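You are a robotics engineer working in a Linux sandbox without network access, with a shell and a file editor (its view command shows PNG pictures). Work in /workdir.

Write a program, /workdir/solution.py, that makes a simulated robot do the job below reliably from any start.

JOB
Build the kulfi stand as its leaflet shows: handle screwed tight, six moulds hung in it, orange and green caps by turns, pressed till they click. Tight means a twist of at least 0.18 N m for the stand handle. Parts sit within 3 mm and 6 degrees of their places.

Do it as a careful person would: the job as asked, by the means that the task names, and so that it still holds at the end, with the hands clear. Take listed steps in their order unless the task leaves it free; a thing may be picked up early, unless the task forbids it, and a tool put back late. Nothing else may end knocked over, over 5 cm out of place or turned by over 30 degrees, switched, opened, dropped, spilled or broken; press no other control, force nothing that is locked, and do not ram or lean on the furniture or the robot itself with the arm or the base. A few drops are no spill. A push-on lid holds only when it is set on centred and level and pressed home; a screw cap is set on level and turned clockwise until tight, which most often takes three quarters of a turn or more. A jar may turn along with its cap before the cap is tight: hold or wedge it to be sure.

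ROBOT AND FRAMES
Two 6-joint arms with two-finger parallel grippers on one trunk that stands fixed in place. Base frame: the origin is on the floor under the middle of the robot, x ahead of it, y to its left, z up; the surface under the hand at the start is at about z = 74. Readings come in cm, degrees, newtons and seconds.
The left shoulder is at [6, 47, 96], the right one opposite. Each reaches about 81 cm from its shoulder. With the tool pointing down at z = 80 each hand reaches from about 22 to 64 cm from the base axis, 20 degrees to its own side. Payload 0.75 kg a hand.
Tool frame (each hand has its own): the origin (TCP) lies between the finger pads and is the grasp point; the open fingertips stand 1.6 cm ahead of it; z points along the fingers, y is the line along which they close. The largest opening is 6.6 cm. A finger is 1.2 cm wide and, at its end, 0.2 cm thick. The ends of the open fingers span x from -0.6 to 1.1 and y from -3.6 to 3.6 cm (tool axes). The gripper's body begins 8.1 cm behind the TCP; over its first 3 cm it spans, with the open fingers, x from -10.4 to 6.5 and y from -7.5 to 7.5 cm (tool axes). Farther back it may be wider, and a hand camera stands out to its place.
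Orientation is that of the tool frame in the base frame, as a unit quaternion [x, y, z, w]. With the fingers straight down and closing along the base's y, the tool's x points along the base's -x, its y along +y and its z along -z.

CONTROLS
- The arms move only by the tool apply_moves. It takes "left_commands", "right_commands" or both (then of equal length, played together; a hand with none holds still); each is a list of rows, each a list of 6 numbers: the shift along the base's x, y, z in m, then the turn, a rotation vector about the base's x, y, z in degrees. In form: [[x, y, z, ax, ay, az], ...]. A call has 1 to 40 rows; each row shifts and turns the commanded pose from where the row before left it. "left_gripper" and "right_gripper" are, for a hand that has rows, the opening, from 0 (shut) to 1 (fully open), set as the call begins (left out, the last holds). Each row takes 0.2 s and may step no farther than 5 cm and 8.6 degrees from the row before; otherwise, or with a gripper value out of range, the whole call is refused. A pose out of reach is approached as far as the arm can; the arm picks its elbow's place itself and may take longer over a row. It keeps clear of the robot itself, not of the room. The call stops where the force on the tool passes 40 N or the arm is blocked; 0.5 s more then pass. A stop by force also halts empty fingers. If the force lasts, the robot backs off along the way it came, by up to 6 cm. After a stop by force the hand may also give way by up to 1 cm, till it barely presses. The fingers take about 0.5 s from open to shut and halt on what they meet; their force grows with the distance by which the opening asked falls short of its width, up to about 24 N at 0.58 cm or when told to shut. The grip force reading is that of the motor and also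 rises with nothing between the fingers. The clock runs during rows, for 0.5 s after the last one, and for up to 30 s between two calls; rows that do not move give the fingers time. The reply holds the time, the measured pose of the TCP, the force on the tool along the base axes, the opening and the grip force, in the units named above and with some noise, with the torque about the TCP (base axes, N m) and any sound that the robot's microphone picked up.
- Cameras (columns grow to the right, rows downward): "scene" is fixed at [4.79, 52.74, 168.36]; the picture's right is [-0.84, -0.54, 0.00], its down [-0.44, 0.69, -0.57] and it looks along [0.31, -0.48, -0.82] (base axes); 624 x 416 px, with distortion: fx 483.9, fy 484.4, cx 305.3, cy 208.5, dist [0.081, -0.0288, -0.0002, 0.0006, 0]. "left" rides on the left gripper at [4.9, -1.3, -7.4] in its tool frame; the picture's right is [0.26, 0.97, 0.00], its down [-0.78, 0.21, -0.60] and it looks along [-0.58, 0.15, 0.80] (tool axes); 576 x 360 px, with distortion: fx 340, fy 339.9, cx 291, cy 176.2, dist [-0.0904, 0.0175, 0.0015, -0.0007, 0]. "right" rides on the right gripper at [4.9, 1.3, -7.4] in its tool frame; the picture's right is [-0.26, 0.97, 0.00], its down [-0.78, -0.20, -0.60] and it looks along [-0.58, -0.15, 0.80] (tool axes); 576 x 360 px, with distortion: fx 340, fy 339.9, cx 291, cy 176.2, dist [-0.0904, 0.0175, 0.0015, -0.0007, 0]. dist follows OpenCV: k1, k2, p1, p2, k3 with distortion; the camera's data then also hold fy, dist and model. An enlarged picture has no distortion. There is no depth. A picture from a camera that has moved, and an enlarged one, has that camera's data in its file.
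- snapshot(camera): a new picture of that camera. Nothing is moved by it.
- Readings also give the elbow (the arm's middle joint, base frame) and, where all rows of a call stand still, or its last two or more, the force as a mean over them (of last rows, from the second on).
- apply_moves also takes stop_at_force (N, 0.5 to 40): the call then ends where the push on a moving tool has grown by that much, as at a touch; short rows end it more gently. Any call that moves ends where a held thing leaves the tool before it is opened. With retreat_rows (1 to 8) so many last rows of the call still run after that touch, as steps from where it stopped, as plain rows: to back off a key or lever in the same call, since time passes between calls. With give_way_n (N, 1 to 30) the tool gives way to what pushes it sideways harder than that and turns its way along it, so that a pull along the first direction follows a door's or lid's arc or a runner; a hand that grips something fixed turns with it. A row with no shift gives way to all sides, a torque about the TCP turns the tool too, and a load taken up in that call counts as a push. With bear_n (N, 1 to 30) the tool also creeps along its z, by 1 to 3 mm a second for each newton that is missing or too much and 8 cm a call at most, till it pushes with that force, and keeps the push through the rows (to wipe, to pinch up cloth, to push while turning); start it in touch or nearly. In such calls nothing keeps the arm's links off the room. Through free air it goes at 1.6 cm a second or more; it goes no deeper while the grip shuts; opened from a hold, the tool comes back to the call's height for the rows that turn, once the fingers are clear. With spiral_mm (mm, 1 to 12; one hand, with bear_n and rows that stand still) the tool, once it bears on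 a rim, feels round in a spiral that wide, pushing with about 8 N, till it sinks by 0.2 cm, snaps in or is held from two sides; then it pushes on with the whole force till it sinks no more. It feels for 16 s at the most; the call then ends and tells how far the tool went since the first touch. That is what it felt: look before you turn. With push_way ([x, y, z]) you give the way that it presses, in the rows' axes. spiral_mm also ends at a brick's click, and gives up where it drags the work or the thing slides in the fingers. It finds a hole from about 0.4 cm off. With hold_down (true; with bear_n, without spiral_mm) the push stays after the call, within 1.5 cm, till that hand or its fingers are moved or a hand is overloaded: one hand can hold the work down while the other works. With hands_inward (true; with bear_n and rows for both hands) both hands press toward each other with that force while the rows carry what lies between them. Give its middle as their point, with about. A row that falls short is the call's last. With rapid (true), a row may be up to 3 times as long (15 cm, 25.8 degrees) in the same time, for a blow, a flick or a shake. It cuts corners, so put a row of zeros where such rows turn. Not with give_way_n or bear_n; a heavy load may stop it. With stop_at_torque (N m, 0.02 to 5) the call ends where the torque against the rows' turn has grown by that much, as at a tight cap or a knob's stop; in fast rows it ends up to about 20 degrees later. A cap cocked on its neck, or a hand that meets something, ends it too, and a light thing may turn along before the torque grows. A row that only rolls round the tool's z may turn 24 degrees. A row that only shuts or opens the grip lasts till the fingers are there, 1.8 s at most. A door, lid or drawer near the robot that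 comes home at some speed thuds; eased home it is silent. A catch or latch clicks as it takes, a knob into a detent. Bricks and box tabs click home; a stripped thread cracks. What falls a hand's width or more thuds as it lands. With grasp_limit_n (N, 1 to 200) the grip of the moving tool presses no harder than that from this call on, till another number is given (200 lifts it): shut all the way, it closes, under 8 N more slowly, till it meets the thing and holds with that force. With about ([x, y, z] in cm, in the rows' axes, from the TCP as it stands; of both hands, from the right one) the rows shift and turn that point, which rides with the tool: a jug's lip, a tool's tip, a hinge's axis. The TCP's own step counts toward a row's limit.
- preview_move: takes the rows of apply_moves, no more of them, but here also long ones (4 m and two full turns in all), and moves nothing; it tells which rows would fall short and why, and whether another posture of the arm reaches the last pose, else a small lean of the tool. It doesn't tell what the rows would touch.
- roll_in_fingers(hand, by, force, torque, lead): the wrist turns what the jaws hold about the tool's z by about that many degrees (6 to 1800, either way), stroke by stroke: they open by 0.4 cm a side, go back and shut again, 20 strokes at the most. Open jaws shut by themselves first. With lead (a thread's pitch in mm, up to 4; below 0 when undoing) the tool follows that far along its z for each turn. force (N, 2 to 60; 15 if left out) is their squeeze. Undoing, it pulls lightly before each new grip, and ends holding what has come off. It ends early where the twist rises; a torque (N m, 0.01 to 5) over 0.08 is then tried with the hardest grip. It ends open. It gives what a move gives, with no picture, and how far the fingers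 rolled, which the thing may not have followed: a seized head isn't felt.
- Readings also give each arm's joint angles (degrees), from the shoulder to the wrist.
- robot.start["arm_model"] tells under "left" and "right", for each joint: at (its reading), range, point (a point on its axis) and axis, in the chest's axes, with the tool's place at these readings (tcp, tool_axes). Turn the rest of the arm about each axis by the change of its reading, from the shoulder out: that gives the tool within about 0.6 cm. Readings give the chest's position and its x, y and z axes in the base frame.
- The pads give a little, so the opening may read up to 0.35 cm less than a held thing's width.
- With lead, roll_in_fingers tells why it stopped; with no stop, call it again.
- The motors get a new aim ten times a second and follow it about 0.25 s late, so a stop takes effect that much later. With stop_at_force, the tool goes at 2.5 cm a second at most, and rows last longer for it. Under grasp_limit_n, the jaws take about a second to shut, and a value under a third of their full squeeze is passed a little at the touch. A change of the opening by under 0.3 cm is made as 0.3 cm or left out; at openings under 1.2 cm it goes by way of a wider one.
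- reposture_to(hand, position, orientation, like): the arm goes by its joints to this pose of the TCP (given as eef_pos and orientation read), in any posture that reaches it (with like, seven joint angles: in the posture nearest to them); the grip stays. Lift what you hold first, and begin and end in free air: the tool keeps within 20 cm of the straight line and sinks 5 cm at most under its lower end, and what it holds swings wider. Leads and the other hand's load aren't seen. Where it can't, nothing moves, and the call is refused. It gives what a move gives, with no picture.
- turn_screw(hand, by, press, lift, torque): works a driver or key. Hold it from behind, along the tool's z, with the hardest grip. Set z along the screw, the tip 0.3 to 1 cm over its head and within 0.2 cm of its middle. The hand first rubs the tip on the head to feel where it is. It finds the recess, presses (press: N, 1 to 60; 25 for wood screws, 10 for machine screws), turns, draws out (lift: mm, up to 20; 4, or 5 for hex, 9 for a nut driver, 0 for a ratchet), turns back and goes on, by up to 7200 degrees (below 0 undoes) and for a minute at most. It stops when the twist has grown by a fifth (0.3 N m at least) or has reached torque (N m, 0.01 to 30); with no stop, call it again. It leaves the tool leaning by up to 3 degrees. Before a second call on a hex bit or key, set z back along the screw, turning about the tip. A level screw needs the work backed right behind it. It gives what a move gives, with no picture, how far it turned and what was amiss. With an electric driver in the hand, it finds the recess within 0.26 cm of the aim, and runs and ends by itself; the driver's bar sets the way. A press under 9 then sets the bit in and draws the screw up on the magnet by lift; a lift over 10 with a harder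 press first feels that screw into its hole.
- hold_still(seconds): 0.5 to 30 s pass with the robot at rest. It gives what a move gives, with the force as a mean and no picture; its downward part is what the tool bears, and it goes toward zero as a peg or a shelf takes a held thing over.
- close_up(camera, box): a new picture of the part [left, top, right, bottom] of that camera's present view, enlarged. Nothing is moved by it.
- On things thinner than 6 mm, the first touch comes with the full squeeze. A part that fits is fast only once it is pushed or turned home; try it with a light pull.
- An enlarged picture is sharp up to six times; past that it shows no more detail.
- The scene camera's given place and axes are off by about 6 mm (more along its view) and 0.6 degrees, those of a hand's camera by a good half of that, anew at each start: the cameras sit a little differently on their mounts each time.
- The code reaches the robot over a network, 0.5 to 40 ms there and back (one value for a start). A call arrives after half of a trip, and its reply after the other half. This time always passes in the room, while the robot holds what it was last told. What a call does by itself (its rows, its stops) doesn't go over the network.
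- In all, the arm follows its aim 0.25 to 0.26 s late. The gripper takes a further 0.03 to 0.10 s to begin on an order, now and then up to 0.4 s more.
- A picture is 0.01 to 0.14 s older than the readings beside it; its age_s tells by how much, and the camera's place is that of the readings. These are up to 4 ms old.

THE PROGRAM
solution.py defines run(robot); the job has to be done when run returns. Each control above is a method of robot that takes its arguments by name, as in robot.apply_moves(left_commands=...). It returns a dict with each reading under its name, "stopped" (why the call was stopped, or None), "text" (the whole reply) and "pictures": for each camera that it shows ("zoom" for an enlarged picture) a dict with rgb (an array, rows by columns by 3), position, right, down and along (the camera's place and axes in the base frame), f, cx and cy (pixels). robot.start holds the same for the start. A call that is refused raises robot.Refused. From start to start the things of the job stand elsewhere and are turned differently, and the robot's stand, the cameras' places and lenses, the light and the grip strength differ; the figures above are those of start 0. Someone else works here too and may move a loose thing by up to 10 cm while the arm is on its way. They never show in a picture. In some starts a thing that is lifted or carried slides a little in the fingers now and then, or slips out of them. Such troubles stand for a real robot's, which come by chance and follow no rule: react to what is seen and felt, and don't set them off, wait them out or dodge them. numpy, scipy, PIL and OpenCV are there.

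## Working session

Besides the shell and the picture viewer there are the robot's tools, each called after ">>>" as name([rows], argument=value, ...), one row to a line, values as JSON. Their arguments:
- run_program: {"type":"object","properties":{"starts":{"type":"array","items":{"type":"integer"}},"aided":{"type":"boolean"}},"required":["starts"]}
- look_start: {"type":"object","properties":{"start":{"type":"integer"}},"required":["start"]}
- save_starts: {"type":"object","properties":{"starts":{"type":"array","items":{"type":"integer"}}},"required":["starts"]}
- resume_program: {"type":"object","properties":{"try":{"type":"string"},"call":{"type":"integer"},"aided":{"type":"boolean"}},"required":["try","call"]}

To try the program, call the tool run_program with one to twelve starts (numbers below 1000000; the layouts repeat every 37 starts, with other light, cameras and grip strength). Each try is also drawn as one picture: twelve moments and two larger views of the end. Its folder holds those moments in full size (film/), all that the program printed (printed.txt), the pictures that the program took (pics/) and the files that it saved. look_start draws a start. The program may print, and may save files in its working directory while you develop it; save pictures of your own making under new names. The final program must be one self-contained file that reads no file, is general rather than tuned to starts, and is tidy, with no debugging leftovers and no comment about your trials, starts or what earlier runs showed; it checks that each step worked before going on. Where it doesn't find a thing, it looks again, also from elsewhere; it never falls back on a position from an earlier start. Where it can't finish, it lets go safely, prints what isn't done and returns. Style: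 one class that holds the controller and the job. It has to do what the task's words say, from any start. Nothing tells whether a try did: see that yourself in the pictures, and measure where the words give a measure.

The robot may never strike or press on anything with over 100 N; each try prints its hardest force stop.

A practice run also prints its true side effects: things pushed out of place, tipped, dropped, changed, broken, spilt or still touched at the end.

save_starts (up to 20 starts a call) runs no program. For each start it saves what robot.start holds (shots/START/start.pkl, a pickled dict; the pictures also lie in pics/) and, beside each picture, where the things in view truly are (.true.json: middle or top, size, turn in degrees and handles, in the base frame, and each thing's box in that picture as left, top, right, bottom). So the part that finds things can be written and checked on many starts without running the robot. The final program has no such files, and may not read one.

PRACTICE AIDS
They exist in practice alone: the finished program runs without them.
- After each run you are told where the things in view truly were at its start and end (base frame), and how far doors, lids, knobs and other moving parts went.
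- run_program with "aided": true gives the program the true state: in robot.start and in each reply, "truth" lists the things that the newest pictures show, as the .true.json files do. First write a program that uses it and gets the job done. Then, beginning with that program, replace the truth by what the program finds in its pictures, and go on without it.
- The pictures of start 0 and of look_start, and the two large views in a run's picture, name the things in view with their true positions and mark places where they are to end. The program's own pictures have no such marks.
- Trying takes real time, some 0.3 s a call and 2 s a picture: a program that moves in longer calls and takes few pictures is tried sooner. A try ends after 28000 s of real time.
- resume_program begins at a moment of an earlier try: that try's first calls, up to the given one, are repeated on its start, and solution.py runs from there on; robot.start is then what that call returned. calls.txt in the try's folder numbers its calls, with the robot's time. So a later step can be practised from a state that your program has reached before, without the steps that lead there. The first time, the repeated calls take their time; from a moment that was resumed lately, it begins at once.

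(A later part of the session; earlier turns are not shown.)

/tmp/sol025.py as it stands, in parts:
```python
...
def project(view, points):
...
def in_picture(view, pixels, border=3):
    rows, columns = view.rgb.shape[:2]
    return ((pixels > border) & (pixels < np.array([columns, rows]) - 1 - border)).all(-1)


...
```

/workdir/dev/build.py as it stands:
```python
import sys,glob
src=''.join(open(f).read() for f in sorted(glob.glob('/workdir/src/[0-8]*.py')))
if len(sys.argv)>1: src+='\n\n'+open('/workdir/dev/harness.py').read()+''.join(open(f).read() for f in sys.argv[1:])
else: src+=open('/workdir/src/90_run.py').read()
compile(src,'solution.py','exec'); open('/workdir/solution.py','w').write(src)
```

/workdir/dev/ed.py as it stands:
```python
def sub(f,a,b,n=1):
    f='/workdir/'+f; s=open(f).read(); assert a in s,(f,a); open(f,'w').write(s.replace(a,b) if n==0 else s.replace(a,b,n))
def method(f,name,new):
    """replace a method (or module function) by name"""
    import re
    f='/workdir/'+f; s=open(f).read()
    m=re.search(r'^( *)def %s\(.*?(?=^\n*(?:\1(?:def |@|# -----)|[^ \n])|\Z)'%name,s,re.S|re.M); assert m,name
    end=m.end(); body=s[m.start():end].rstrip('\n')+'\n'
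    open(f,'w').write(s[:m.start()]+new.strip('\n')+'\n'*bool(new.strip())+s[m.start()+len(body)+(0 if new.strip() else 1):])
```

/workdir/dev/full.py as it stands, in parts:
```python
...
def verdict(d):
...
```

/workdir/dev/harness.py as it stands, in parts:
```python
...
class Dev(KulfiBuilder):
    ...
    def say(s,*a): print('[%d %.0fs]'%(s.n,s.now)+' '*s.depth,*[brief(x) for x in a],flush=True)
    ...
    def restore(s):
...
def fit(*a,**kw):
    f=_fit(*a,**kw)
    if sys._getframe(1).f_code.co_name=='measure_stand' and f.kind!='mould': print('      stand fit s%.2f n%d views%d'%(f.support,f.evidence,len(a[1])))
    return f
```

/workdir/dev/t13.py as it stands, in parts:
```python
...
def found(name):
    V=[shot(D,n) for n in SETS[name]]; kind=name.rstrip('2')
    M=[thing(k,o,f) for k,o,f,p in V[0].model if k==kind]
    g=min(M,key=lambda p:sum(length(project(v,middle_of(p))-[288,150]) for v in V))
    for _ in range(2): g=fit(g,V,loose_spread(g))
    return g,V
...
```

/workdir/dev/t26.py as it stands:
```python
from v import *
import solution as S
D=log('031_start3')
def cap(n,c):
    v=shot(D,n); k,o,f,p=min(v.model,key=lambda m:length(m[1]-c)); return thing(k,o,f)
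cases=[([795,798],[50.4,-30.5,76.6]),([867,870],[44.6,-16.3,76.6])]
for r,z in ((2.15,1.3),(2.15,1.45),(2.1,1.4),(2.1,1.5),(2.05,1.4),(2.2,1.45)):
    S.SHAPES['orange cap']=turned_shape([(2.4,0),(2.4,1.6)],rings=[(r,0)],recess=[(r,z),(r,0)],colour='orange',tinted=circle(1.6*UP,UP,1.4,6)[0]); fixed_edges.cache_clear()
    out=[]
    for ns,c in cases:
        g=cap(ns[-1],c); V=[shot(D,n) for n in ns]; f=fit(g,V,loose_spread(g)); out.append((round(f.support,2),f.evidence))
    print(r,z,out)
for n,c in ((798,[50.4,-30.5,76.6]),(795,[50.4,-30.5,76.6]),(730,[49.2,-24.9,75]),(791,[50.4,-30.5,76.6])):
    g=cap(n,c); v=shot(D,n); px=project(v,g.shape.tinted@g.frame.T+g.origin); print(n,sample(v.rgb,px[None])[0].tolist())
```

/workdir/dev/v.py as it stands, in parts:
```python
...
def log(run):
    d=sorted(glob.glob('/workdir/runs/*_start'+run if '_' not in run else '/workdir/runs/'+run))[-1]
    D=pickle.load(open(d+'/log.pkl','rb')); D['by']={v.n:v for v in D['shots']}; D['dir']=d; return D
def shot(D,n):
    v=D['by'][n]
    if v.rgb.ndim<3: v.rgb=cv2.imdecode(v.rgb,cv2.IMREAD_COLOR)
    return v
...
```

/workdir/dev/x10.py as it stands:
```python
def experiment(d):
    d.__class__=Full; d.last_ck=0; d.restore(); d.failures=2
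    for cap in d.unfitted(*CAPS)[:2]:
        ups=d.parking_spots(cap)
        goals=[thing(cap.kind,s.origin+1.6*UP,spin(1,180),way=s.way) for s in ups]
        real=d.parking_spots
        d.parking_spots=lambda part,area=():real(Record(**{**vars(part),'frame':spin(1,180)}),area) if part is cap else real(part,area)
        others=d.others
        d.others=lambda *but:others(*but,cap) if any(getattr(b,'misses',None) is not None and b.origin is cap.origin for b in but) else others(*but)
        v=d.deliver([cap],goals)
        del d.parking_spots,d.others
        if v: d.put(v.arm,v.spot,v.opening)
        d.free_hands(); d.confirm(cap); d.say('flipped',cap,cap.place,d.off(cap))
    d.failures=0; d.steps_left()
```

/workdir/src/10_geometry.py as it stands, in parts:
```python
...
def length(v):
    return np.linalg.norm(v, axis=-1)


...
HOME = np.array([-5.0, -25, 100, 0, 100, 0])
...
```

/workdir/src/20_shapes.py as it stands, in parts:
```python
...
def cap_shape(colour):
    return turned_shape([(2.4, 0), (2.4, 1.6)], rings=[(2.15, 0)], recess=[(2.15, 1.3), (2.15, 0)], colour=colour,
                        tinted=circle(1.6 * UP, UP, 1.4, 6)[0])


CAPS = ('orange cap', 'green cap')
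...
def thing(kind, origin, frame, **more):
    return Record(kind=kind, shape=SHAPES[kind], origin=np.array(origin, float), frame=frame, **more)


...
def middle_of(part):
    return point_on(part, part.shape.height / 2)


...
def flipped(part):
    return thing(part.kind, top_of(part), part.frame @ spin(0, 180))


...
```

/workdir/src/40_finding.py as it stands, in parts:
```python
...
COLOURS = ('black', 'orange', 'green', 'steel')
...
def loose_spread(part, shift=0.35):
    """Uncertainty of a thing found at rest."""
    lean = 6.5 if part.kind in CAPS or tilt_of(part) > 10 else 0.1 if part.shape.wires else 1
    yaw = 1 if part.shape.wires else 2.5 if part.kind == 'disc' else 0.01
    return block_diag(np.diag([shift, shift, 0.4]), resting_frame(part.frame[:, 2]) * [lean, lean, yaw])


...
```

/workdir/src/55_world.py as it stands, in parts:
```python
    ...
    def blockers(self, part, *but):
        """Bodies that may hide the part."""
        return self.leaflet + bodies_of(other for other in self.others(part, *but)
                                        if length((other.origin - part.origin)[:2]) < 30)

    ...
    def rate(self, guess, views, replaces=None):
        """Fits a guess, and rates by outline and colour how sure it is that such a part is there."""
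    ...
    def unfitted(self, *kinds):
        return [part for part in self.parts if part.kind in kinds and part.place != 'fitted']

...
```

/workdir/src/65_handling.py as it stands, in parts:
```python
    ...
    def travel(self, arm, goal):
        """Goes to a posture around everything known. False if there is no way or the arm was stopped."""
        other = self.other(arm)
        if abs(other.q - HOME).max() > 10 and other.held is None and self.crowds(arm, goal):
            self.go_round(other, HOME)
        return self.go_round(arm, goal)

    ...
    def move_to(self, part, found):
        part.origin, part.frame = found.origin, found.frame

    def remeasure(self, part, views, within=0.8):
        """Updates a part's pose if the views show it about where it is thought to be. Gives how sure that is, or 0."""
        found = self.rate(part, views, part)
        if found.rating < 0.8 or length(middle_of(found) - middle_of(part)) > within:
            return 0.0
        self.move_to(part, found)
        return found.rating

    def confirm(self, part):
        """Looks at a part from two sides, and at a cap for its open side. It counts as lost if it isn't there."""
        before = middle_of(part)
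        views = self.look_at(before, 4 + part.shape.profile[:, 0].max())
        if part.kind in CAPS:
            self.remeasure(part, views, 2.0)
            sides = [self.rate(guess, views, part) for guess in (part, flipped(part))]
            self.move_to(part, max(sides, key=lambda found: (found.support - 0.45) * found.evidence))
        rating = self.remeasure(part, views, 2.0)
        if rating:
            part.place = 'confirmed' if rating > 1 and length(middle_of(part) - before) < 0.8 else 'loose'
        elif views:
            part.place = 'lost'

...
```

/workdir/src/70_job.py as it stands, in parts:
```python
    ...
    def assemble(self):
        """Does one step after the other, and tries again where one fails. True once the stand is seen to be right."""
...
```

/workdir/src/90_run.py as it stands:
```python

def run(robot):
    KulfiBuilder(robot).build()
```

```bash
cd /workdir && python3 - <<'EOF'
import sys; sys.path.insert(0,'dev')
from ed import *
method('src/40_finding.py','colour_shares','''
def colour_shares(rgb):
    """How much pixels have each of the COLOURS, from 0 to 1."""
    red, green, blue = np.moveaxis(rgb.astype(np.float32) + 1, -1, 0)
    warmth = (red - blue) / red
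    black = np.minimum((135 - rgb.max(-1).astype(np.float32)) / 35, (0.62 - warmth) / 0.12)
    orange = np.minimum(warmth - np.interp(red, [100, 170, 235, 255], [0.72, 0.62, 0.62, 0.55]),
                        red / green - np.interp(red, [100, 170], [1.6, 1.2])) / 0.08
    steel = np.minimum((0.5 - warmth) / 0.12, (red - 90) / 40)
    return np.clip([black, orange, (green / np.maximum(red, blue) - 1.05) / 0.15, steel], 0, 1)
''')
EOF
python3 dev/build.py dev/full.py dev/x10.py; cd dev; head -12 off.py; sed -i 's/S\.SHAPES/SHAPES/' t26.py; python3 t26.py | head -6
```

```text
import glob,pickle,sys,time
sys.path.insert(0,'/workdir/dev')
from mont import mont
exec(compile(''.join(open(f).read() for f in sorted(glob.glob('/workdir/src/[0-8]*.py'))),'SRC','exec'))
np.set_printoptions(precision=2,suppress=True,linewidth=200)
def load(run):
    D=pickle.load(open(glob.glob('/workdir/runs/'+run+'*')[0]+'/log.pkl' if '_' not in run else '/workdir/runs/'+run+'/log.pkl','rb'))
    for v in D['shots']: v.rgb=cv2.imdecode(v.rgb,cv2.IMREAD_COLOR)
    d=KulfiBuilder(Record(start=D['start'])); d.D=D; d.views=D['shots'][:30]; d.scenery=D['scenery']
    for a,e in zip(d.arms,D['errors']): a.errors=e
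    T={}
    for v in d.views:
2.15 1.3 [(np.float64(0.7), 445), (np.float64(0.7), 444)]
2.15 1.45 [(np.float64(0.69), 444), (np.float64(0.7), 445)]
2.1 1.4 [(np.float64(0.7), 436), (np.float64(0.73), 439)]
2.1 1.5 [(np.float64(0.68), 437), (np.float64(0.73), 439)]
2.05 1.4 [(np.float64(0.7), 435), (np.float64(0.73), 435)]
2.2 1.45 [(np.float64(0.76), 449), (np.float64(0.77), 450)]
```

```bash
cd /workdir && sed -i 's/rings=\[(2.15, 0)\], recess=\[(2.15, 1.3), (2.15, 0)\]/rings=[(2.2, 0)], recess=[(2.2, 1.42), (2.2, 0)]/' src/20_shapes.py && cd dev && cat > t26.py <<'EOF'
from v import *
for run in ('031_start3','028_start6','028_start3','025_start1','025_start27','028_start0','028_start5'):
    D=log(run); out=[]
    for n,v in D['by'].items():
        if v.distortion.any() or len(out)>14: continue
        for k,o,f,p in v.model:
            g=thing(k,o,f)
            if k in CAPS and p in('loose','confirmed','doubtful') and in_picture(shot(D,n),project(v,middle_of(g)),60) and (middle_of(g)-v.eye)@v.frame[:,2]>5 and length(middle_of(g)-v.eye)<40:
                a=fit(g,[v],loose_spread(g))
                if a.support<.65 or a.evidence<50: continue
                b=fit(flipped(a),[v],loose_spread(a)); a,b=sorted((a,b),key=lambda x:x.evidence)
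                T=[t for t in v.truth if 'cap' in t['name'] and 'centre' in t and length(t['centre']-middle_of(a))<1.5]
                if T and b.evidence>a.evidence+15: out.append('%s%d:%.2f'%(k[0],T[0]['tilt'],(b.support*b.evidence-a.support*a.evidence)/(b.evidence-a.evidence)))
    print(run,*out)
EOF
python3 t26.py
```

```text
031_start3 o180:0.60 g0:0.03 o180:0.60 o90:0.73 o180:0.44 o90:-0.00 o180:0.63 o180:0.64
028_start6 o0:0.00 o0:0.00 o12:0.45 o21:0.00 o21:0.00 o21:0.00 o21:0.09 o21:0.16 o21:0.10 o21:0.04 o21:0.12 o14:0.01 o14:0.04 o21:0.00 o21:0.00
028_start3 o10:-0.00 o10:0.01
025_start1
025_start27 g0:0.01 g0:-0.00
028_start0
028_start5 o0:0.00 o13:0.33 g0:-0.00 g0:-0.00
```

```bash
cd /workdir/dev && sed -i 's/b=fit(flipped(a),\[v\],loose_spread(a))/a=fit(a,[v],loose_spread(a)); b=fit(flipped(a),[v],.02*loose_spread(a))/' t26.py && python3 t26.py
```

```text
031_start3 o180:0.62 g0:0.01 o180:0.61 o90:0.77 o180:0.46 o90:-0.00 o180:0.66 o180:0.68
028_start6 o0:0.00 o0:0.00 o12:0.39 o21:0.01 o21:-0.00 o21:0.00 o21:0.08 o21:0.05 o21:0.08 o21:0.06 o21:0.09 o14:-0.00 o14:0.03 o21:0.00 o21:0.00
028_start3 o10:-0.00 o10:0.01
025_start1
025_start27 g0:0.01 g0:0.00
028_start0
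028_start5 o0:-0.00 o13:0.30 g0:0.00 g0:0.00
```

```bash
cd /workdir && python3 - <<'EOF'
import sys; sys.path.insert(0,'dev')
from ed import *
sub('src/65_handling.py','''        if part.kind in CAPS:
            self.remeasure(part, views, 2.0)
            sides = [self.rate(guess, views, part) for guess in (part, flipped(part))]
            self.move_to(part, max(sides, key=lambda found: (found.support - 0.45) * found.evidence))
''','''        if part.kind in CAPS and self.remeasure(part, views, 2.0):
            sides = [fit(guess, views, 0.02 * loose_spread(guess), self.blockers(part)) for guess in (part, flipped(part))]
            self.move_to(part, max(sides, key=lambda found: (found.support - 0.4) * found.evidence))
''')
EOF
cat > dev/x11.py <<'EOF'
def experiment(d):
    d.__class__=Full; d.last_ck=0; d.restore()
    for cap in d.unfitted('orange cap'): cap.place='lost'; cap.origin=cap.origin+[3,2,0]
    press=d.press_home; done=[]
    def weak(arm,seat):
        if done: return press(arm,seat)
        done.append(1); return False
    d.press_home=weak
    d.say('assemble =',d.assemble()); [d.travel(a,HOME) for a in d.arms]; d.say('VERDICT',verdict(d))
EOF
python3 dev/build.py dev/full.py dev/x11.py; ls runs/031_start3; tail -2 runs/031_start3/calls.txt | cut -c1-100
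```

```text
calls.txt
ck_870_press.pkl
film
film.png
log.pkl
pics
printed.txt
solution.py
views.pkl
869 1074.9 s apply_moves
870 1074.9 s close_up
```

>>> resume_program(try="031_start3", call=870, aided=true)

```text
start 3: the program ran to its end; ended at 1203 s after 118 calls; force stops 0; side effects: none; picture: runs/032_start3/film.png
truly, at the start (base frame, cm): kulfi stand foot middle [56.6, 2.8, 79.1], turned -98.0 degrees; black sleeve middle [49.8, 40.8, 77.7], turned 128.0 degrees; holed disc middle [63.0, -25.0, 75.8], turned -90.0 degrees; kulfi mould middle [51.4, 33.5, 79.5], turned 91.0 degrees; kulfi mould middle [59.4, 33.7, 79.5], turned 91.0 degrees; kulfi mould middle [67.4, 33.9, 79.5], turned 91.0 degrees; kulfi mould middle [51.6, 25.5, 79.5], turned 91.0 degrees; kulfi mould middle [55.0, 15.6, 78.3], turned 11.0 degrees; kulfi mould middle [71.4, 18.0, 79.1], turned 34.0 degrees; stand handle middle [42.4, 29.3, 76.1], turned -138.0 degrees; orange cap middle [37.4, -12.1, 75.2], turned 0.0 degrees; green cap middle [40.2, -33.5, 75.6], turned 149.0 degrees; orange cap middle [37.9, -25.5, 75.5], turned -138.0 degrees; green cap middle [50.1, -11.2, 75.3], turned -166.0 degrees; orange cap middle [49.5, -25.0, 75.6], turned 90.0 degrees; green cap middle [49.5, -32.8, 75.6], turned 90.0 degrees
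truly, at the end (base frame, cm): kulfi stand foot middle [43.3, 7.6, 79.1], turned -104.0 degrees; holed disc middle [43.3, 7.6, 82.0], turned -90.0 degrees; kulfi mould middle [43.4, 1.4, 80.1], turned 54.0 degrees; kulfi mould middle [38.0, 4.4, 80.1], turned 86.0 degrees; kulfi mould middle [48.6, 10.8, 80.1], turned 11.0 degrees; kulfi mould middle [37.9, 10.6, 80.1], turned 68.0 degrees; kulfi mould middle [48.8, 4.5, 80.1], turned 1.0 degrees; kulfi mould middle [43.3, 13.7, 80.1], turned -54.0 degrees; stand handle middle [43.3, 7.6, 87.2], turned 57.0 degrees; orange cap middle [43.3, 13.7, 84.0], turned -37.0 degrees; green cap middle [40.3, -33.4, 75.6], turned 149.0 degrees; orange cap middle [45.0, -16.4, 75.6], turned 104.0 degrees; green cap middle [37.9, 10.6, 84.0], turned 148.0 degrees; orange cap middle [50.8, -30.5, 75.6], turned 158.0 degrees; green cap middle [48.6, 10.8, 84.0], turned 3.0 degrees; mould board middle [55.0, 29.5, 77.4], turned -89.0 degrees
```

```bash
cd /workdir && W=150 ./q 032 3 0 2000 'look_at\|CHECKP\| sight\|lift = True\|take = True\| fetch = [lr]\|release\|resync\|> take\|stand fit\|measure_stand = True' | head -80
```

```text
[870 1075s] RESTORED /workdir/runs/031_start3/ck_870_press.pkl
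[870 1075s] > cap_mould
[870 1075s] > fetch [green cap[40.32 -8.39 75.18] t0.1, green cap[39.91 -33.41 75.84] t1.6] [green cap[48.34 10.83 84.] t0.0]
[870 1075s] plan_move = plan(6.06 visit(left lean-30 tilt30 az163 c3.03 o6.4) -> visit(left lean-30 tilt30 az45 c2.67 o5.5))
[876 1100s] rate green cap[40.43 -8.45 74.92] t0.1 s0.92 r1.53 d0.05 n84 [-0.27 0.05 0.12]
[879 1102s] rate green cap[40.47 -8.45 74.92] t0.1 s0.91 r1.60 d0.03 n210 [-0.23 0.05 0.12]
[886 1106s] grip = True
[889 1109s] measure_hold = green cap[40.38 -8.21 78.67] t0.6 s0.91 d0.03 off[-0.22 0.09 0.07] tilt1
[892 1115s] measure_hold = green cap[48.39 10.82 88.18] t4.3 s0.90 d0.03 off[-0.21 0.02 0.08] tilt4
[892 1115s] bring = visit(left lean-30 tilt30 az105 c2.18 o6.4)
[898 1124s] measure_hold = green cap[48.39 10.97 88.28] t4.4 s0.83 d0.04 off[-0.21 0.17 0.18] tilt4
[902 1128s] lower [48.39 10.75 83.39] = 0.98 F [-5.1 5.4 12.6]
[902 1128s] sinks_over = False
[905 1130s] measure_hold = green cap[48.27 10.93 88.15] t4.1 s0.88 d0.03 off[-0.23 0.03 0.15] tilt4
[913 1134s] lower [48.39 10.75 83.39] = 0.79 F [-2. 2.2 10.]
[913 1134s] sinks_over = False
[916 1136s] measure_hold = green cap[48.28 10.97 88.34] t9.2 s0.89 d0.03 off[-0.22 0.07 0.14] tilt9
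[916 1136s] slip_over = False
[916 1136s] cap_mould = False
[922 1142s] > cap_mould
[922 1142s] > fetch [green cap[40.47 -8.45 74.92] t0.1, green cap[39.91 -33.41 75.84] t1.6] [green cap[48.36 10.95 84.13] t0.0]
[923 1142s] measure_hold = green cap[48.29 10.97 88.35] t9.2 s0.89 d0.03 off[-0.21 0.07 0.15] tilt9
[928 1151s] measure_hold = green cap[48.46 10.88 88.32] t0.4 s0.90 d0.03 off[-0.34 0.08 0.22] tilt0
[928 1151s] bring = visit(left lean-48 tilt48 az60 c3.99 o5.5)
[934 1163s] measure_hold = green cap[48.49 10.99 88.36] t0.3 s0.89 d0.03 off[-0.31 0.09 0.26] tilt0
[940 1167s] lower [48.33 10.71 83.5] = 0.93 F [0.4 2. 11.2]
[940 1167s] sinks_over = False
[943 1169s] measure_hold = green cap[48.4 10.8 88.56] t4.0 s0.90 d0.03 off[-0.3 0.1 0.16] tilt4
[947 1172s] lower [48.33 10.71 83.5] = 1.03 F [-14.2 9.7 11.1]
[947 1172s] sinks_over = False
[950 1173s] measure_hold = green cap[48.46 10.68 88.25] t1.7 s0.93 d0.03 off[-0.34 -0.02 0.15] tilt2
[959 1182s] measure_hold = green cap[48.57 10.75 88.78] t0.6 s0.92 d0.04 off[-0.33 0.05 0.18] tilt0
[965 1187s] lower [48.34 10.86 83.33] = 0.12 F [-4. 1.5 4.6]
[966 1187s] measure_hold = green cap[48.33 10.78 84.29] t1.2 s0.92 d0.03 off[-0.27 -0.02 0.19] tilt1
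[966 1187s] sinks_over = True
[966 1187s] slip_over = True
[973 1192s] rate green cap[48.37 10.87 84.31] t0.1 s0.93 r1.52 d0.07 n73 [-0.23 0.07 0.21]
[978 1196s] lower [48.42 10.78 82.93] 0.00 = 0.99 F [-5.4 2.8 9.4]
[980 1198s] lower [48.42 10.78 82.93] 2.50 = 0.98 F [0.8 -0.3 11.5]
[982 1199s] HEARD snap
[982 1199s] lower [48.42 10.78 82.93] 5.00 = 0.88 F [2.9 -1.3 16.7]
[984 1200s] lower [48.42 10.78 83.33] = 0.52 F [8.3 -2.7 1.2]
[984 1200s] press_home = True
[988 1203s] press_from_above = True
[988 1203s] cap_mould = True
[988 1203s] real 184 s, cpu 18 s
```

```bash
cd /workdir && grep -v '^$' runs/032_start3/printed.txt | tail -16 | cut -c1-160
```

```text
[988 1203s]  press_from_above = True
[988 1203s] cap_mould = True
         ~~~~~~~~~~^^^
  File "solution.py", line 2311, in experiment
    d.say('assemble =',d.assemble()); [d.travel(a,HOME) for a in d.arms]; d.say('VERDICT',verdict(d))
                       ~~~~~~~~~~^^
  File "solution.py", line 2146, in assemble
    steps = self.steps_left()
  File "solution.py", line 2291, in steps_left
    if s.n>s.last_ck+3 and not any(a.held for a in s.arms): s.last_ck=s.n; s.checkpoint(steps[0].words.split()[0 if 'rod' not in steps[0].words else 2] if steps
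                                                                           ~~~~~~~~~~~~^^^^^^^^^^^^^^^^^^^^^^^^^^^^^^^^^^^^^^^^^^^^^^^^^^^^^^^^^^^^^^^^^^^^^^^^^
  File "solution.py", line 2234, in checkpoint
    Packer(open('ck_%d_%s.pkl'%(s.n,name),'wb')).dump(state); s.say('CHECKPOINT',name)
    ~~~~~~~~~~~~~~~~~~~~~~~~~~~~~~~~~~~~~~~~~~~~~~~~~^^^^^^^
AttributeError: Can't get local object 'experiment.<locals>.weak'
[988 1203s] real 184 s, cpu 18 s
```

```bash
cd /workdir && cat > dev/x11.py <<'EOF'
def experiment(d):
    d.__class__=Full; d.last_ck=0; d.restore()
    for cap in d.unfitted('orange cap'): cap.place='lost'; cap.origin=cap.origin+[3,2,0]
    d.say('assemble =',d.assemble()); [d.travel(a,HOME) for a in d.arms]; d.say('VERDICT',verdict(d))
EOF
python3 dev/build.py dev/full.py dev/x11.py
```

```text
(no output)
```

>>> resume_program(try="031_start3", call=870, aided=true)

```text
start 3: the program ran to its end; ended at 1550 s after 398 calls; force stops 0; side effects: none; picture: runs/033_start3/film.png
truly, at the start (base frame, cm): kulfi stand foot middle [56.6, 2.8, 79.1], turned -98.0 degrees; black sleeve middle [49.8, 40.8, 77.7], turned 128.0 degrees; holed disc middle [63.0, -25.0, 75.8], turned -90.0 degrees; kulfi mould middle [51.4, 33.5, 79.5], turned 91.0 degrees; kulfi mould middle [59.4, 33.7, 79.5], turned 91.0 degrees; kulfi mould middle [67.4, 33.9, 79.5], turned 91.0 degrees; kulfi mould middle [51.6, 25.5, 79.5], turned 91.0 degrees; kulfi mould middle [55.0, 15.6, 78.3], turned 11.0 degrees; kulfi mould middle [71.4, 18.0, 79.1], turned 34.0 degrees; stand handle middle [42.4, 29.3, 76.1], turned -138.0 degrees; orange cap middle [37.4, -12.1, 75.2], turned 0.0 degrees; green cap middle [40.2, -33.5, 75.6], turned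 149.0 degrees; orange cap middle [37.9, -25.5, 75.5], turned -138.0 degrees; green cap middle [50.1, -11.2, 75.3], turned -166.0 degrees; orange cap middle [49.5, -25.0, 75.6], turned 90.0 degrees; green cap middle [49.5, -32.8, 75.6], turned 90.0 degrees
truly, at the end (base frame, cm): kulfi stand foot middle [43.3, 7.7, 79.1], turned -104.0 degrees; holed disc middle [43.3, 7.6, 82.0], turned -90.0 degrees; kulfi mould middle [43.4, 1.4, 80.1], turned 55.0 degrees; kulfi mould middle [38.0, 4.6, 80.1], turned 83.0 degrees; kulfi mould middle [48.7, 10.7, 80.1], turned 13.0 degrees; kulfi mould middle [37.9, 10.6, 80.1], turned 68.0 degrees; kulfi mould middle [48.7, 4.5, 80.1], turned 0.0 degrees; kulfi mould middle [43.3, 13.8, 80.1], turned -54.0 degrees; stand handle middle [43.3, 7.7, 87.2], turned 57.0 degrees; orange cap middle [43.3, 13.8, 84.0], turned -37.0 degrees; green cap middle [43.4, 1.4, 84.0], turned 45.0 degrees; orange cap middle [48.7, 4.5, 84.0], turned -32.0 degrees; green cap middle [37.9, 10.6, 84.0], turned 148.0 degrees; orange cap middle [38.0, 4.6, 84.0], turned -119.0 degrees; green cap middle [48.7, 10.7, 84.0], turned 41.0 degrees; red tiffin tin middle [42.9, 60.2, 76.3], turned -90.0 degrees
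```

```bash
cd /workdir && W=130 ./q 033 3 0 3000 'look_at\|CHECKP\| sight\|lift = True\|take = True\| fetch\|release\|resync\|> take\|stand fit\|measure_stand = True\|lower\|measure_hold\|rate\|grip = True\|HEARD\|put\|confirm\|bring = v\|slip_over = True\|press_home = True\|> cap' | head -70
```

```text
[870 1075s] RESTORED /workdir/runs/031_start3/ck_870_press.pkl
[870 1075s] plan_move = plan(6.06 visit(left lean-30 tilt30 az163 c3.03 o6.4) -> visit(left lean-30 tilt30 az45 c2.67 o5.5))
[907 1129s] sinks_over = True
[923 1138s] cap_mould = True
[938 1159s] candidates = [orange cap[37.88 4.66 85.01] t12.6 s0.47 r0.28 d0.35, orange cap[43.43 1.71 84.72] t7.3 s0.42 r0.20 d0.3
[938 1159s] candidates = [orange cap[50.51 -30.48 75.74] t0.9 s0.82 r1.43 d0.03, orange cap[44.76 -16.36 75.72] t3.0 s0.81 r1.35 d
[944 1166s] search_for = None
[957 1182s] candidates = [orange cap[48.62 4.88 83.57] t3.5 s0.72 r0.42 d0.08, orange cap[37.54 4.71 83.72] t3.1 s0.51 r0.33 d0.13
[957 1182s] candidates = [orange cap[44.76 -16.31 75.75] t1.3 s0.84 r1.47 d0.03, orange cap[44.64 -15.49 74.77] t1.7 s0.37 r0.65 d
[963 1190s] search_for = None
[963 1190s] plan_move = plan(10.21 visit(right lean-135 tilt45 az-14 c2.82 o6.4) -> visit(right lean-135 tilt45 az90 c5.28 o6.4))
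[979 1224s] > set_down right [orange cap[48.49 -34.44 77.2] t90.0]
[999 1245s] set_down = True
[999 1245s] plan_move = plan(1.74 visit(right lean30 tilt59 az-88 c0.65 o6.4) -> visit(right lean30 tilt30 az105 c0.73 o6.4))
[1038 1295s] sinks_over = False
[1047 1301s] sinks_over = False
[1063 1317s] sinks_over = True
[1081 1327s] cap_mould = True
[1081 1327s] plan_move = plan(12.10 visit(right lean-135 tilt45 az-15 c4.39 o6.4) -> visit(right lean-135 tilt45 az90 c5.59 o6.4))
[1098 1359s] > set_down right [orange cap[48.49 -34.44 77.2] t90.0]
[1114 1379s] set_down = True
[1114 1379s] plan_move = plan(2.31 visit(right lean30 tilt58 az-88 c0.91 o6.4) -> visit(right lean30 tilt30 az75 c1.05 o6.4))
[1156 1434s] sinks_over = True
[1168 1441s] cap_mould = True
[1168 1441s] plan_move = plan(1.08 visit(right lean10 tilt8 az-167 c0.15 o6.4) -> visit(right lean10 tilt10 az90 c0.82 o5.9))
[1206 1490s] sinks_over = False
[1215 1495s] sinks_over = False
[1235 1513s] sinks_over = True
[1253 1523s] cap_mould = True
[1264 1540s] inspect = True
[1264 1540s] assemble = True
[1268 1550s] VERDICT s0 d1 h1 m6 c6 ogogog
[1268 1550s] real 581 s, cpu 68 s
```

```bash
cd /workdir && python3 dev/build.py dev/full.py
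(for i in $(seq 200); do free -m | awk '/Mem/{print $3,$7}'; sleep 15; done > tmp/mem.txt 2>&1 &) ; df -h /workdir | tail -1; du -sh runs
```

```text
/dev/vda        252G  5.2G   77G   7% /
3.7G	runs
```

>>> run_program(starts=[4,6,7,8,9,10,11,12], aided=true)

```text
start 4: the program ran to its end; ended at 1412 s after 1133 calls; force stops 0; side effects: none; picture: runs/034_start4/film.png
truly, at the start (base frame, cm): kulfi stand foot middle [52.2, -2.6, 79.1], turned -70.0 degrees; black sleeve middle [40.5, 35.2, 77.7], turned 177.0 degrees; holed disc middle [58.7, -35.4, 75.8], turned -80.0 degrees; kulfi mould middle [50.5, 35.5, 79.1], turned 104.0 degrees; kulfi mould middle [54.6, 29.5, 79.5], turned 91.0 degrees; kulfi mould middle [71.3, 33.8, 75.7], turned -93.0 degrees; kulfi mould middle [46.8, 21.3, 79.5], turned 91.0 degrees; kulfi mould middle [54.8, 21.5, 79.5], turned 91.0 degrees; kulfi mould middle [60.8, 14.8, 79.1], turned -31.0 degrees; stand handle middle [36.9, 27.1, 76.1], turned 94.0 degrees; orange cap middle [35.0, -18.9, 75.6], turned -141.0 degrees; green cap middle [32.9, -39.1, 75.6], turned -161.0 degrees; orange cap middle [34.8, -29.2, 75.6], turned 180.0 degrees; green cap middle [43.8, -22.0, 75.6], turned 89.0 degrees; orange cap middle [43.7, -29.8, 75.6], turned 89.0 degrees; green cap middle [40.1, -39.6, 75.6], turned 89.0 degrees
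truly, at the end (base frame, cm): kulfi stand foot middle [38.4, -3.5, 79.1], turned -82.0 degrees; holed disc middle [38.5, -3.5, 82.0], turned -57.0 degrees; kulfi mould middle [35.8, -9.0, 80.1], turned -143.0 degrees; kulfi mould middle [32.3, -3.9, 80.1], turned -71.0 degrees; kulfi mould middle [35.2, 1.7, 80.1], turned 171.0 degrees; kulfi mould middle [41.8, -8.7, 80.1], turned 117.0 degrees; kulfi mould middle [44.7, -3.1, 80.1], turned 94.0 degrees; kulfi mould middle [41.3, 2.0, 80.1], turned -153.0 degrees; stand handle middle [38.4, -3.5, 87.2], turned 59.0 degrees; orange cap middle [32.3, -3.9, 84.0], turned 3.0 degrees; green cap middle [44.7, -3.1, 84.0], turned -138.0 degrees; orange cap middle [41.3, 2.0, 84.0], turned 130.0 degrees; green cap middle [35.8, -9.0, 84.0], turned -4.0 degrees; orange cap middle [41.8, -8.7, 84.0], turned 5.0 degrees; green cap middle [35.2, 1.7, 84.0], turned 41.0 degrees; tiffin lid middle [43.0, 44.8, 75.4], turned 90.0 degrees

start 6: the program ran to its end; ended at 1091 s after 931 calls; force stops 0; side effects: none; picture: runs/034_start6/film.png
truly, at the start (base frame, cm): kulfi stand foot middle [53.9, -7.5, 79.1], turned -174.0 degrees; black sleeve middle [46.1, 38.3, 77.7], turned 111.0 degrees; holed disc middle [53.0, -30.0, 75.8], turned -90.0 degrees; kulfi mould middle [42.0, 30.0, 79.5], turned 90.0 degrees; kulfi mould middle [50.0, 30.0, 79.5], turned 90.0 degrees; kulfi mould middle [58.0, 30.0, 79.5], turned 90.0 degrees; kulfi mould middle [37.3, 12.1, 78.3], turned 165.0 degrees; kulfi mould middle [53.9, 9.8, 76.0], turned 2.0 degrees; kulfi mould middle [58.0, 22.0, 79.5], turned 90.0 degrees; stand handle middle [31.9, 24.1, 76.1], turned -161.0 degrees; orange cap middle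 [29.6, -17.8, 75.4], turned 169.0 degrees; green cap middle [32.4, -42.3, 75.6], turned -105.0 degrees; orange cap middle [28.0, -30.7, 75.5], turned 19.0 degrees; green cap middle [39.4, -19.1, 75.6], turned 136.0 degrees; orange cap middle [39.5, -30.0, 75.6], turned 90.0 degrees; green cap middle [39.5, -37.8, 75.6], turned 90.0 degrees
truly, at the end (base frame, cm): kulfi stand foot middle [33.1, -1.5, 79.1], turned 178.0 degrees; holed disc middle [33.1, -1.5, 82.0], turned -48.0 degrees; kulfi mould middle [31.3, -7.4, 80.1], turned -84.0 degrees; kulfi mould middle [27.0, -2.8, 80.1], turned 86.0 degrees; kulfi mould middle [29.0, 3.1, 80.1], turned 27.0 degrees; kulfi mould middle [37.3, -6.2, 80.1], turned -114.0 degrees; kulfi mould middle [39.2, -0.3, 80.1], turned -33.0 degrees; kulfi mould middle [35.1, 4.4, 80.1], turned 159.0 degrees; stand handle middle [33.1, -1.5, 87.2], turned 33.0 degrees; orange cap middle [27.0, -2.8, 84.0], turned 79.0 degrees; green cap middle [31.3, -7.4, 84.0], turned -18.0 degrees; orange cap middle [37.3, -6.2, 84.0], turned -25.0 degrees; green cap middle [39.2, -0.3, 84.0], turned -79.0 degrees; orange cap middle [35.1, 4.4, 84.0], turned 123.0 degrees; green cap middle [29.0, 3.1, 84.0], turned -147.0 degrees; red tiffin tin middle [32.9, 55.2, 76.3], turned -90.0 degrees

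start 7: the program ran to its end; ended at 1218 s after 1064 calls; force stops 0; side effects: none; picture: runs/034_start7/film.png
truly, at the start (base frame, cm): kulfi stand foot middle [48.4, 9.0, 79.1], turned 178.0 degrees; black sleeve middle [48.0, 23.6, 77.7], turned -52.0 degrees; holed disc middle [50.6, -18.1, 75.8], turned -179.0 degrees; kulfi mould middle [36.2, 40.1, 79.5], turned 89.0 degrees; kulfi mould middle [44.7, 46.1, 79.1], turned -85.0 degrees; kulfi mould middle [61.1, 41.8, 75.8], turned 89.0 degrees; kulfi mould middle [38.8, 19.3, 75.7], turned 162.0 degrees; kulfi mould middle [44.1, 31.9, 79.5], turned 89.0 degrees; kulfi mould middle [52.1, 31.7, 79.5], turned 89.0 degrees; stand handle middle [26.6, 25.5, 75.9], turned -116.0 degrees; orange cap middle [28.4, -9.8, 75.6], turned -150.0 degrees; green cap middle [25.5, -29.7, 75.5], turned 62.0 degrees; orange cap middle [25.1, -18.1, 75.5], turned 73.0 degrees; green cap middle [36.7, -12.0, 75.6], turned 90.0 degrees; orange cap middle [36.7, -19.8, 75.6], turned 90.0 degrees; green cap middle [36.8, -27.6, 75.6], turned 90.0 degrees
truly, at the end (base frame, cm): kulfi stand foot middle [28.8, 4.2, 79.1], turned -139.0 degrees; holed disc middle [28.8, 4.2, 82.0], turned -155.0 degrees; kulfi mould middle [23.2, 1.5, 80.1], turned -16.0 degrees; kulfi mould middle [28.3, -1.9, 80.1], turned -139.0 degrees; kulfi mould middle [23.8, 7.8, 80.1], turned -36.0 degrees; kulfi mould middle [34.4, 6.9, 80.1], turned 80.0 degrees; kulfi mould middle [33.9, 0.7, 80.1], turned 66.0 degrees; kulfi mould middle [29.3, 10.4, 80.1], turned 131.0 degrees; stand handle middle [28.8, 4.2, 87.2], turned 31.0 degrees; orange cap middle [33.9, 0.7, 84.0], turned -133.0 degrees; green cap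 middle [34.4, 6.9, 84.0], turned -12.0 degrees; orange cap middle [23.2, 1.5, 84.0], turned -91.0 degrees; green cap middle [28.3, -1.9, 84.0], turned 149.0 degrees; orange cap middle [29.3, 10.4, 84.0], turned -148.0 degrees; green cap middle [23.8, 7.8, 84.0], turned -156.0 degrees; tiffin lid middle [33.0, 54.8, 75.4], turned 90.0 degrees

start 8: the program ran to its end; ended at 1456 s after 1201 calls; force stops 0; side effects: none; picture: runs/034_start8/film.png
truly, at the start (base frame, cm): kulfi stand foot middle [43.3, -1.2, 79.1], turned 92.0 degrees; black sleeve middle [49.2, 18.8, 77.7], turned -111.0 degrees; holed disc middle [55.8, -24.4, 75.8], turned -89.0 degrees; kulfi mould middle [46.2, 39.7, 79.1], turned -172.0 degrees; kulfi mould middle [53.2, 45.9, 75.7], turned -159.0 degrees; kulfi mould middle [58.4, 33.6, 79.5], turned 99.0 degrees; kulfi mould middle [43.9, 23.2, 79.5], turned 99.0 degrees; kulfi mould middle [51.8, 24.5, 79.5], turned 99.0 degrees; kulfi mould middle [59.7, 25.7, 79.5], turned 99.0 degrees; stand handle middle [34.2, 23.9, 76.1], turned -119.0 degrees; orange cap middle [31.3, -15.8, 75.6], turned -1.0 degrees; green cap middle [32.2, -36.7, 75.3], turned -89.0 degrees; orange cap middle [33.0, -28.3, 75.6], turned 56.0 degrees; green cap middle [39.4, -15.2, 75.6], turned 4.0 degrees; orange cap middle [42.3, -24.5, 75.6], turned 91.0 degrees; green cap middle [42.5, -32.3, 75.6], turned 91.0 degrees
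truly, at the end (base frame, cm): kulfi stand foot middle [33.4, -0.8, 79.1], turned 96.0 degrees; holed disc middle [33.4, -0.8, 82.0], turned -56.0 degrees; kulfi mould middle [30.8, -6.4, 80.1], turned 10.0 degrees; kulfi mould middle [30.0, 4.3, 80.1], turned -68.0 degrees; kulfi mould middle [27.2, -1.3, 80.1], turned -12.0 degrees; kulfi mould middle [36.3, 4.8, 80.1], turned -136.0 degrees; kulfi mould middle [36.9, -5.9, 80.1], turned 89.0 degrees; kulfi mould middle [39.6, -0.5, 80.1], turned -98.0 degrees; stand handle middle [33.4, -0.8, 87.2], turned 34.0 degrees; orange cap middle [36.3, 4.8, 84.0], turned 26.0 degrees; green cap middle [30.8, -6.4, 84.0], turned -66.0 degrees; orange cap middle [27.2, -1.3, 84.0], turned -135.0 degrees; green cap middle [39.6, -0.5, 84.0], turned -59.0 degrees; orange cap middle [36.9, -5.9, 84.0], turned 6.0 degrees; green cap middle [30.0, 4.3, 84.0], turned 41.0 degrees; red tiffin tin middle [32.9, 60.2, 76.3], turned -90.0 degrees

start 9: the program ran to its end; ended at 1320 s after 1116 calls; force stops 0; side effects: none; picture: runs/034_start9/film.png
truly, at the start (base frame, cm): kulfi stand foot middle [48.3, 3.7, 79.1], turned 86.0 degrees; black sleeve middle [32.4, 38.4, 77.7], turned 109.0 degrees; holed disc middle [56.2, -17.4, 75.8], turned -1.0 degrees; kulfi mould middle [43.6, 34.2, 79.5], turned 85.0 degrees; kulfi mould middle [51.6, 33.6, 79.5], turned 85.0 degrees; kulfi mould middle [59.6, 33.0, 79.5], turned 85.0 degrees; kulfi mould middle [41.4, 18.8, 79.1], turned -68.0 degrees; kulfi mould middle [55.3, 18.3, 79.1], turned 37.0 degrees; kulfi mould middle [62.6, 17.9, 79.1], turned -65.0 degrees; stand handle middle [29.5, 30.5, 75.8], turned 89.0 degrees; orange cap middle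 [32.1, -15.1, 75.6], turned 162.0 degrees; green cap middle [29.5, -37.8, 75.4], turned -24.0 degrees; orange cap middle [28.9, -26.3, 75.6], turned 173.0 degrees; green cap middle [38.9, -17.6, 75.6], turned 90.0 degrees; orange cap middle [36.0, -26.3, 75.6], turned -107.0 degrees; green cap middle [36.6, -37.4, 75.6], turned 93.0 degrees
truly, at the end (base frame, cm): kulfi stand foot middle [34.5, -1.4, 79.1], turned -127.0 degrees; holed disc middle [34.5, -1.3, 82.0], turned 159.0 degrees; kulfi mould middle [29.7, -5.2, 80.1], turned 13.0 degrees; kulfi mould middle [28.7, 0.9, 80.1], turned 48.0 degrees; kulfi mould middle [40.2, -3.7, 80.1], turned -116.0 degrees; kulfi mould middle [35.4, -7.5, 80.1], turned 1.0 degrees; kulfi mould middle [33.5, 4.7, 80.1], turned -21.0 degrees; kulfi mould middle [39.3, 2.6, 80.1], turned -144.0 degrees; stand handle middle [34.5, -1.4, 87.2], turned 149.0 degrees; orange cap middle [35.4, -7.5, 84.0], turned -11.0 degrees; green cap middle [33.5, 4.7, 84.0], turned 172.0 degrees; orange cap middle [28.7, 0.9, 84.0], turned 116.0 degrees; green cap middle [40.2, -3.7, 84.0], turned -178.0 degrees; orange cap middle [39.3, 2.6, 84.0], turned 64.0 degrees; green cap middle [29.7, -5.2, 84.0], turned 42.0 degrees; tiffin lid middle [38.0, 49.8, 75.4], turned 90.0 degrees

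start 10: the program ran to its end; ended at 1431 s after 1187 calls; force stops 0; side effects: none; picture: runs/034_start10/film.png
truly, at the start (base frame, cm): kulfi stand foot middle [60.1, -3.9, 79.1], turned -74.0 degrees; black sleeve middle [49.4, 35.0, 77.7], turned 41.0 degrees; holed disc middle [65.1, -28.6, 75.8], turned -87.0 degrees; kulfi mould middle [52.0, 30.0, 79.5], turned 90.0 degrees; kulfi mould middle [60.0, 30.0, 79.5], turned 90.0 degrees; kulfi mould middle [68.0, 30.0, 79.5], turned 90.0 degrees; kulfi mould middle [44.7, 21.4, 79.1], turned -139.0 degrees; kulfi mould middle [58.6, 13.8, 79.1], turned 7.0 degrees; kulfi mould middle [65.3, 12.1, 78.3], turned 110.0 degrees; stand handle middle [40.6, 12.1, 75.7], turned -142.0 degrees; orange cap middle [44.0, -19.1, 75.6], turned -117.0 degrees; green cap middle [39.9, -36.9, 75.4], turned 116.0 degrees; orange cap middle [42.4, -29.3, 75.6], turned -6.0 degrees; green cap middle [51.2, -21.6, 75.6], turned 93.0 degrees; orange cap middle [51.6, -29.4, 75.6], turned 93.0 degrees; green cap middle [51.7, -42.1, 75.6], turned -120.0 degrees
truly, at the end (base frame, cm): kulfi stand foot middle [44.6, -7.5, 79.1], turned -120.0 degrees; holed disc middle [44.6, -7.4, 82.0], turned -118.0 degrees; kulfi mould middle [41.7, -13.0, 80.1], turned 161.0 degrees; kulfi mould middle [38.4, -7.8, 80.1], turned 85.0 degrees; kulfi mould middle [50.9, -7.2, 80.1], turned 46.0 degrees; kulfi mould middle [47.9, -12.7, 80.1], turned 9.0 degrees; kulfi mould middle [41.3, -2.3, 80.1], turned -23.0 degrees; kulfi mould middle [47.5, -2.0, 80.1], turned 59.0 degrees; stand handle middle [44.6, -7.5, 87.2], turned 148.0 degrees; orange cap middle [50.9, -7.2, 84.0], turned -85.0 degrees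; green cap middle [47.5, -2.0, 84.0], turned -5.0 degrees; orange cap middle [41.3, -2.3, 84.0], turned 64.0 degrees; green cap middle [38.4, -7.8, 84.0], turned -136.0 degrees; orange cap middle [41.7, -13.0, 84.0], turned -89.0 degrees; green cap middle [47.9, -12.7, 84.0], turned 54.0 degrees; red tiffin tin middle [42.9, 55.2, 76.3], turned -90.0 degrees

start 11: the program ran to its end; ended at 2021 s after 1596 calls; force stops 0; side effects: none; picture: runs/034_start11/film.png
truly, at the start (base frame, cm): kulfi stand foot middle [51.1, -0.6, 79.1], turned 180.0 degrees; black sleeve middle [30.8, 17.7, 77.7], turned -98.0 degrees; holed disc middle [54.5, -19.5, 75.8], turned 176.0 degrees; kulfi mould middle [43.1, 34.0, 79.5], turned 94.0 degrees; kulfi mould middle [51.1, 34.5, 79.5], turned 94.0 degrees; kulfi mould middle [59.1, 35.0, 79.5], turned 94.0 degrees; kulfi mould middle [48.3, 13.5, 75.8], turned -120.0 degrees; kulfi mould middle [51.7, 26.5, 79.5], turned 94.0 degrees; kulfi mould middle [57.5, 19.6, 79.1], turned 19.0 degrees; stand handle middle [32.6, 28.2, 75.9], turned 99.0 degrees; orange cap middle [31.3, -11.5, 75.4], turned 14.0 degrees; green cap middle [32.3, -32.8, 75.6], turned 90.0 degrees; orange cap middle [32.3, -25.0, 75.6], turned 90.0 degrees; green cap middle [39.5, -17.2, 75.6], turned 90.0 degrees; orange cap middle [39.5, -25.0, 75.6], turned 90.0 degrees; green cap middle [43.8, -34.3, 75.6], turned 94.0 degrees
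truly, at the end (base frame, cm): kulfi stand foot middle [33.7, 2.9, 79.1], turned 158.0 degrees; holed disc middle [33.7, 2.9, 82.0], turned 111.0 degrees; kulfi mould middle [29.8, -2.0, 80.1], turned 27.0 degrees; kulfi mould middle [35.8, -2.9, 80.1], turned -107.0 degrees; kulfi mould middle [39.9, 1.9, 80.1], turned 128.0 degrees; kulfi mould middle [31.4, 8.6, 80.1], turned -114.0 degrees; kulfi mould middle [27.5, 3.8, 80.1], turned -30.0 degrees; kulfi mould middle [37.7, 7.7, 80.1], turned -166.0 degrees; stand handle middle [33.7, 2.9, 87.2], turned -57.0 degrees; orange cap middle [31.4, 8.6, 84.0], turned -80.0 degrees; green cap middle [35.8, -2.9, 84.0], turned 76.0 degrees; orange cap middle [39.9, 1.9, 84.0], turned -65.0 degrees; green cap middle [37.7, 7.7, 84.0], turned -65.0 degrees; orange cap middle [29.8, -2.0, 84.0], turned 107.0 degrees; green cap middle [27.5, 3.8, 84.0], turned -101.0 degrees; red tiffin tin middle [32.9, 60.2, 76.3], turned -90.0 degrees

start 12: the program ran to its end; ended at 1368 s after 1146 calls; force stops 0; side effects: none; picture: runs/034_start12/film.png
truly, at the start (base frame, cm): kulfi stand foot middle [57.1, -7.6, 79.1], turned 102.0 degrees; black sleeve middle [42.7, 29.2, 77.7], turned 152.0 degrees; holed disc middle [63.0, -35.0, 75.8], turned -90.0 degrees; kulfi mould middle [51.8, 23.7, 79.5], turned 89.0 degrees; kulfi mould middle [63.1, 33.3, 78.3], turned -14.0 degrees; kulfi mould middle [67.8, 23.6, 79.5], turned 89.0 degrees; kulfi mould middle [51.8, 15.7, 79.5], turned 89.0 degrees; kulfi mould middle [59.8, 15.7, 79.5], turned 89.0 degrees; kulfi mould middle [67.8, 15.6, 79.5], turned 89.0 degrees; stand handle middle [45.0, 7.6, 75.8], turned -156.0 degrees; orange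 cap middle [41.2, -25.0, 75.6], turned 90.0 degrees; green cap middle [39.8, -42.4, 75.6], turned -35.0 degrees; orange cap middle [42.3, -35.0, 75.6], turned 90.0 degrees; green cap middle [51.7, -21.5, 75.4], turned -34.0 degrees; orange cap middle [49.5, -35.0, 75.6], turned 90.0 degrees; green cap middle [49.3, -47.0, 75.6], turned 174.0 degrees
truly, at the end (base frame, cm): kulfi stand foot middle [44.3, -9.1, 79.1], turned -92.0 degrees; holed disc middle [44.3, -9.2, 82.0], turned 107.0 degrees; kulfi mould middle [40.0, -13.7, 80.1], turned 161.0 degrees; kulfi mould middle [38.3, -7.8, 80.1], turned -62.0 degrees; kulfi mould middle [46.1, -15.1, 80.1], turned -162.0 degrees; kulfi mould middle [50.4, -10.5, 80.1], turned 26.0 degrees; kulfi mould middle [42.5, -3.3, 80.1], turned -30.0 degrees; kulfi mould middle [48.5, -4.6, 80.1], turned 74.0 degrees; stand handle middle [44.3, -9.1, 87.2], turned -155.0 degrees; orange cap middle [46.1, -15.1, 84.0], turned 116.0 degrees; green cap middle [42.5, -3.3, 84.0], turned -70.0 degrees; orange cap middle [48.5, -4.6, 84.0], turned 87.0 degrees; green cap middle [50.4, -10.5, 84.0], turned -36.0 degrees; orange cap middle [38.3, -7.8, 84.0], turned -90.0 degrees; green cap middle [40.0, -13.7, 84.0], turned -115.0 degrees; tiffin lid middle [48.0, 39.8, 75.4], turned 90.0 degrees
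```

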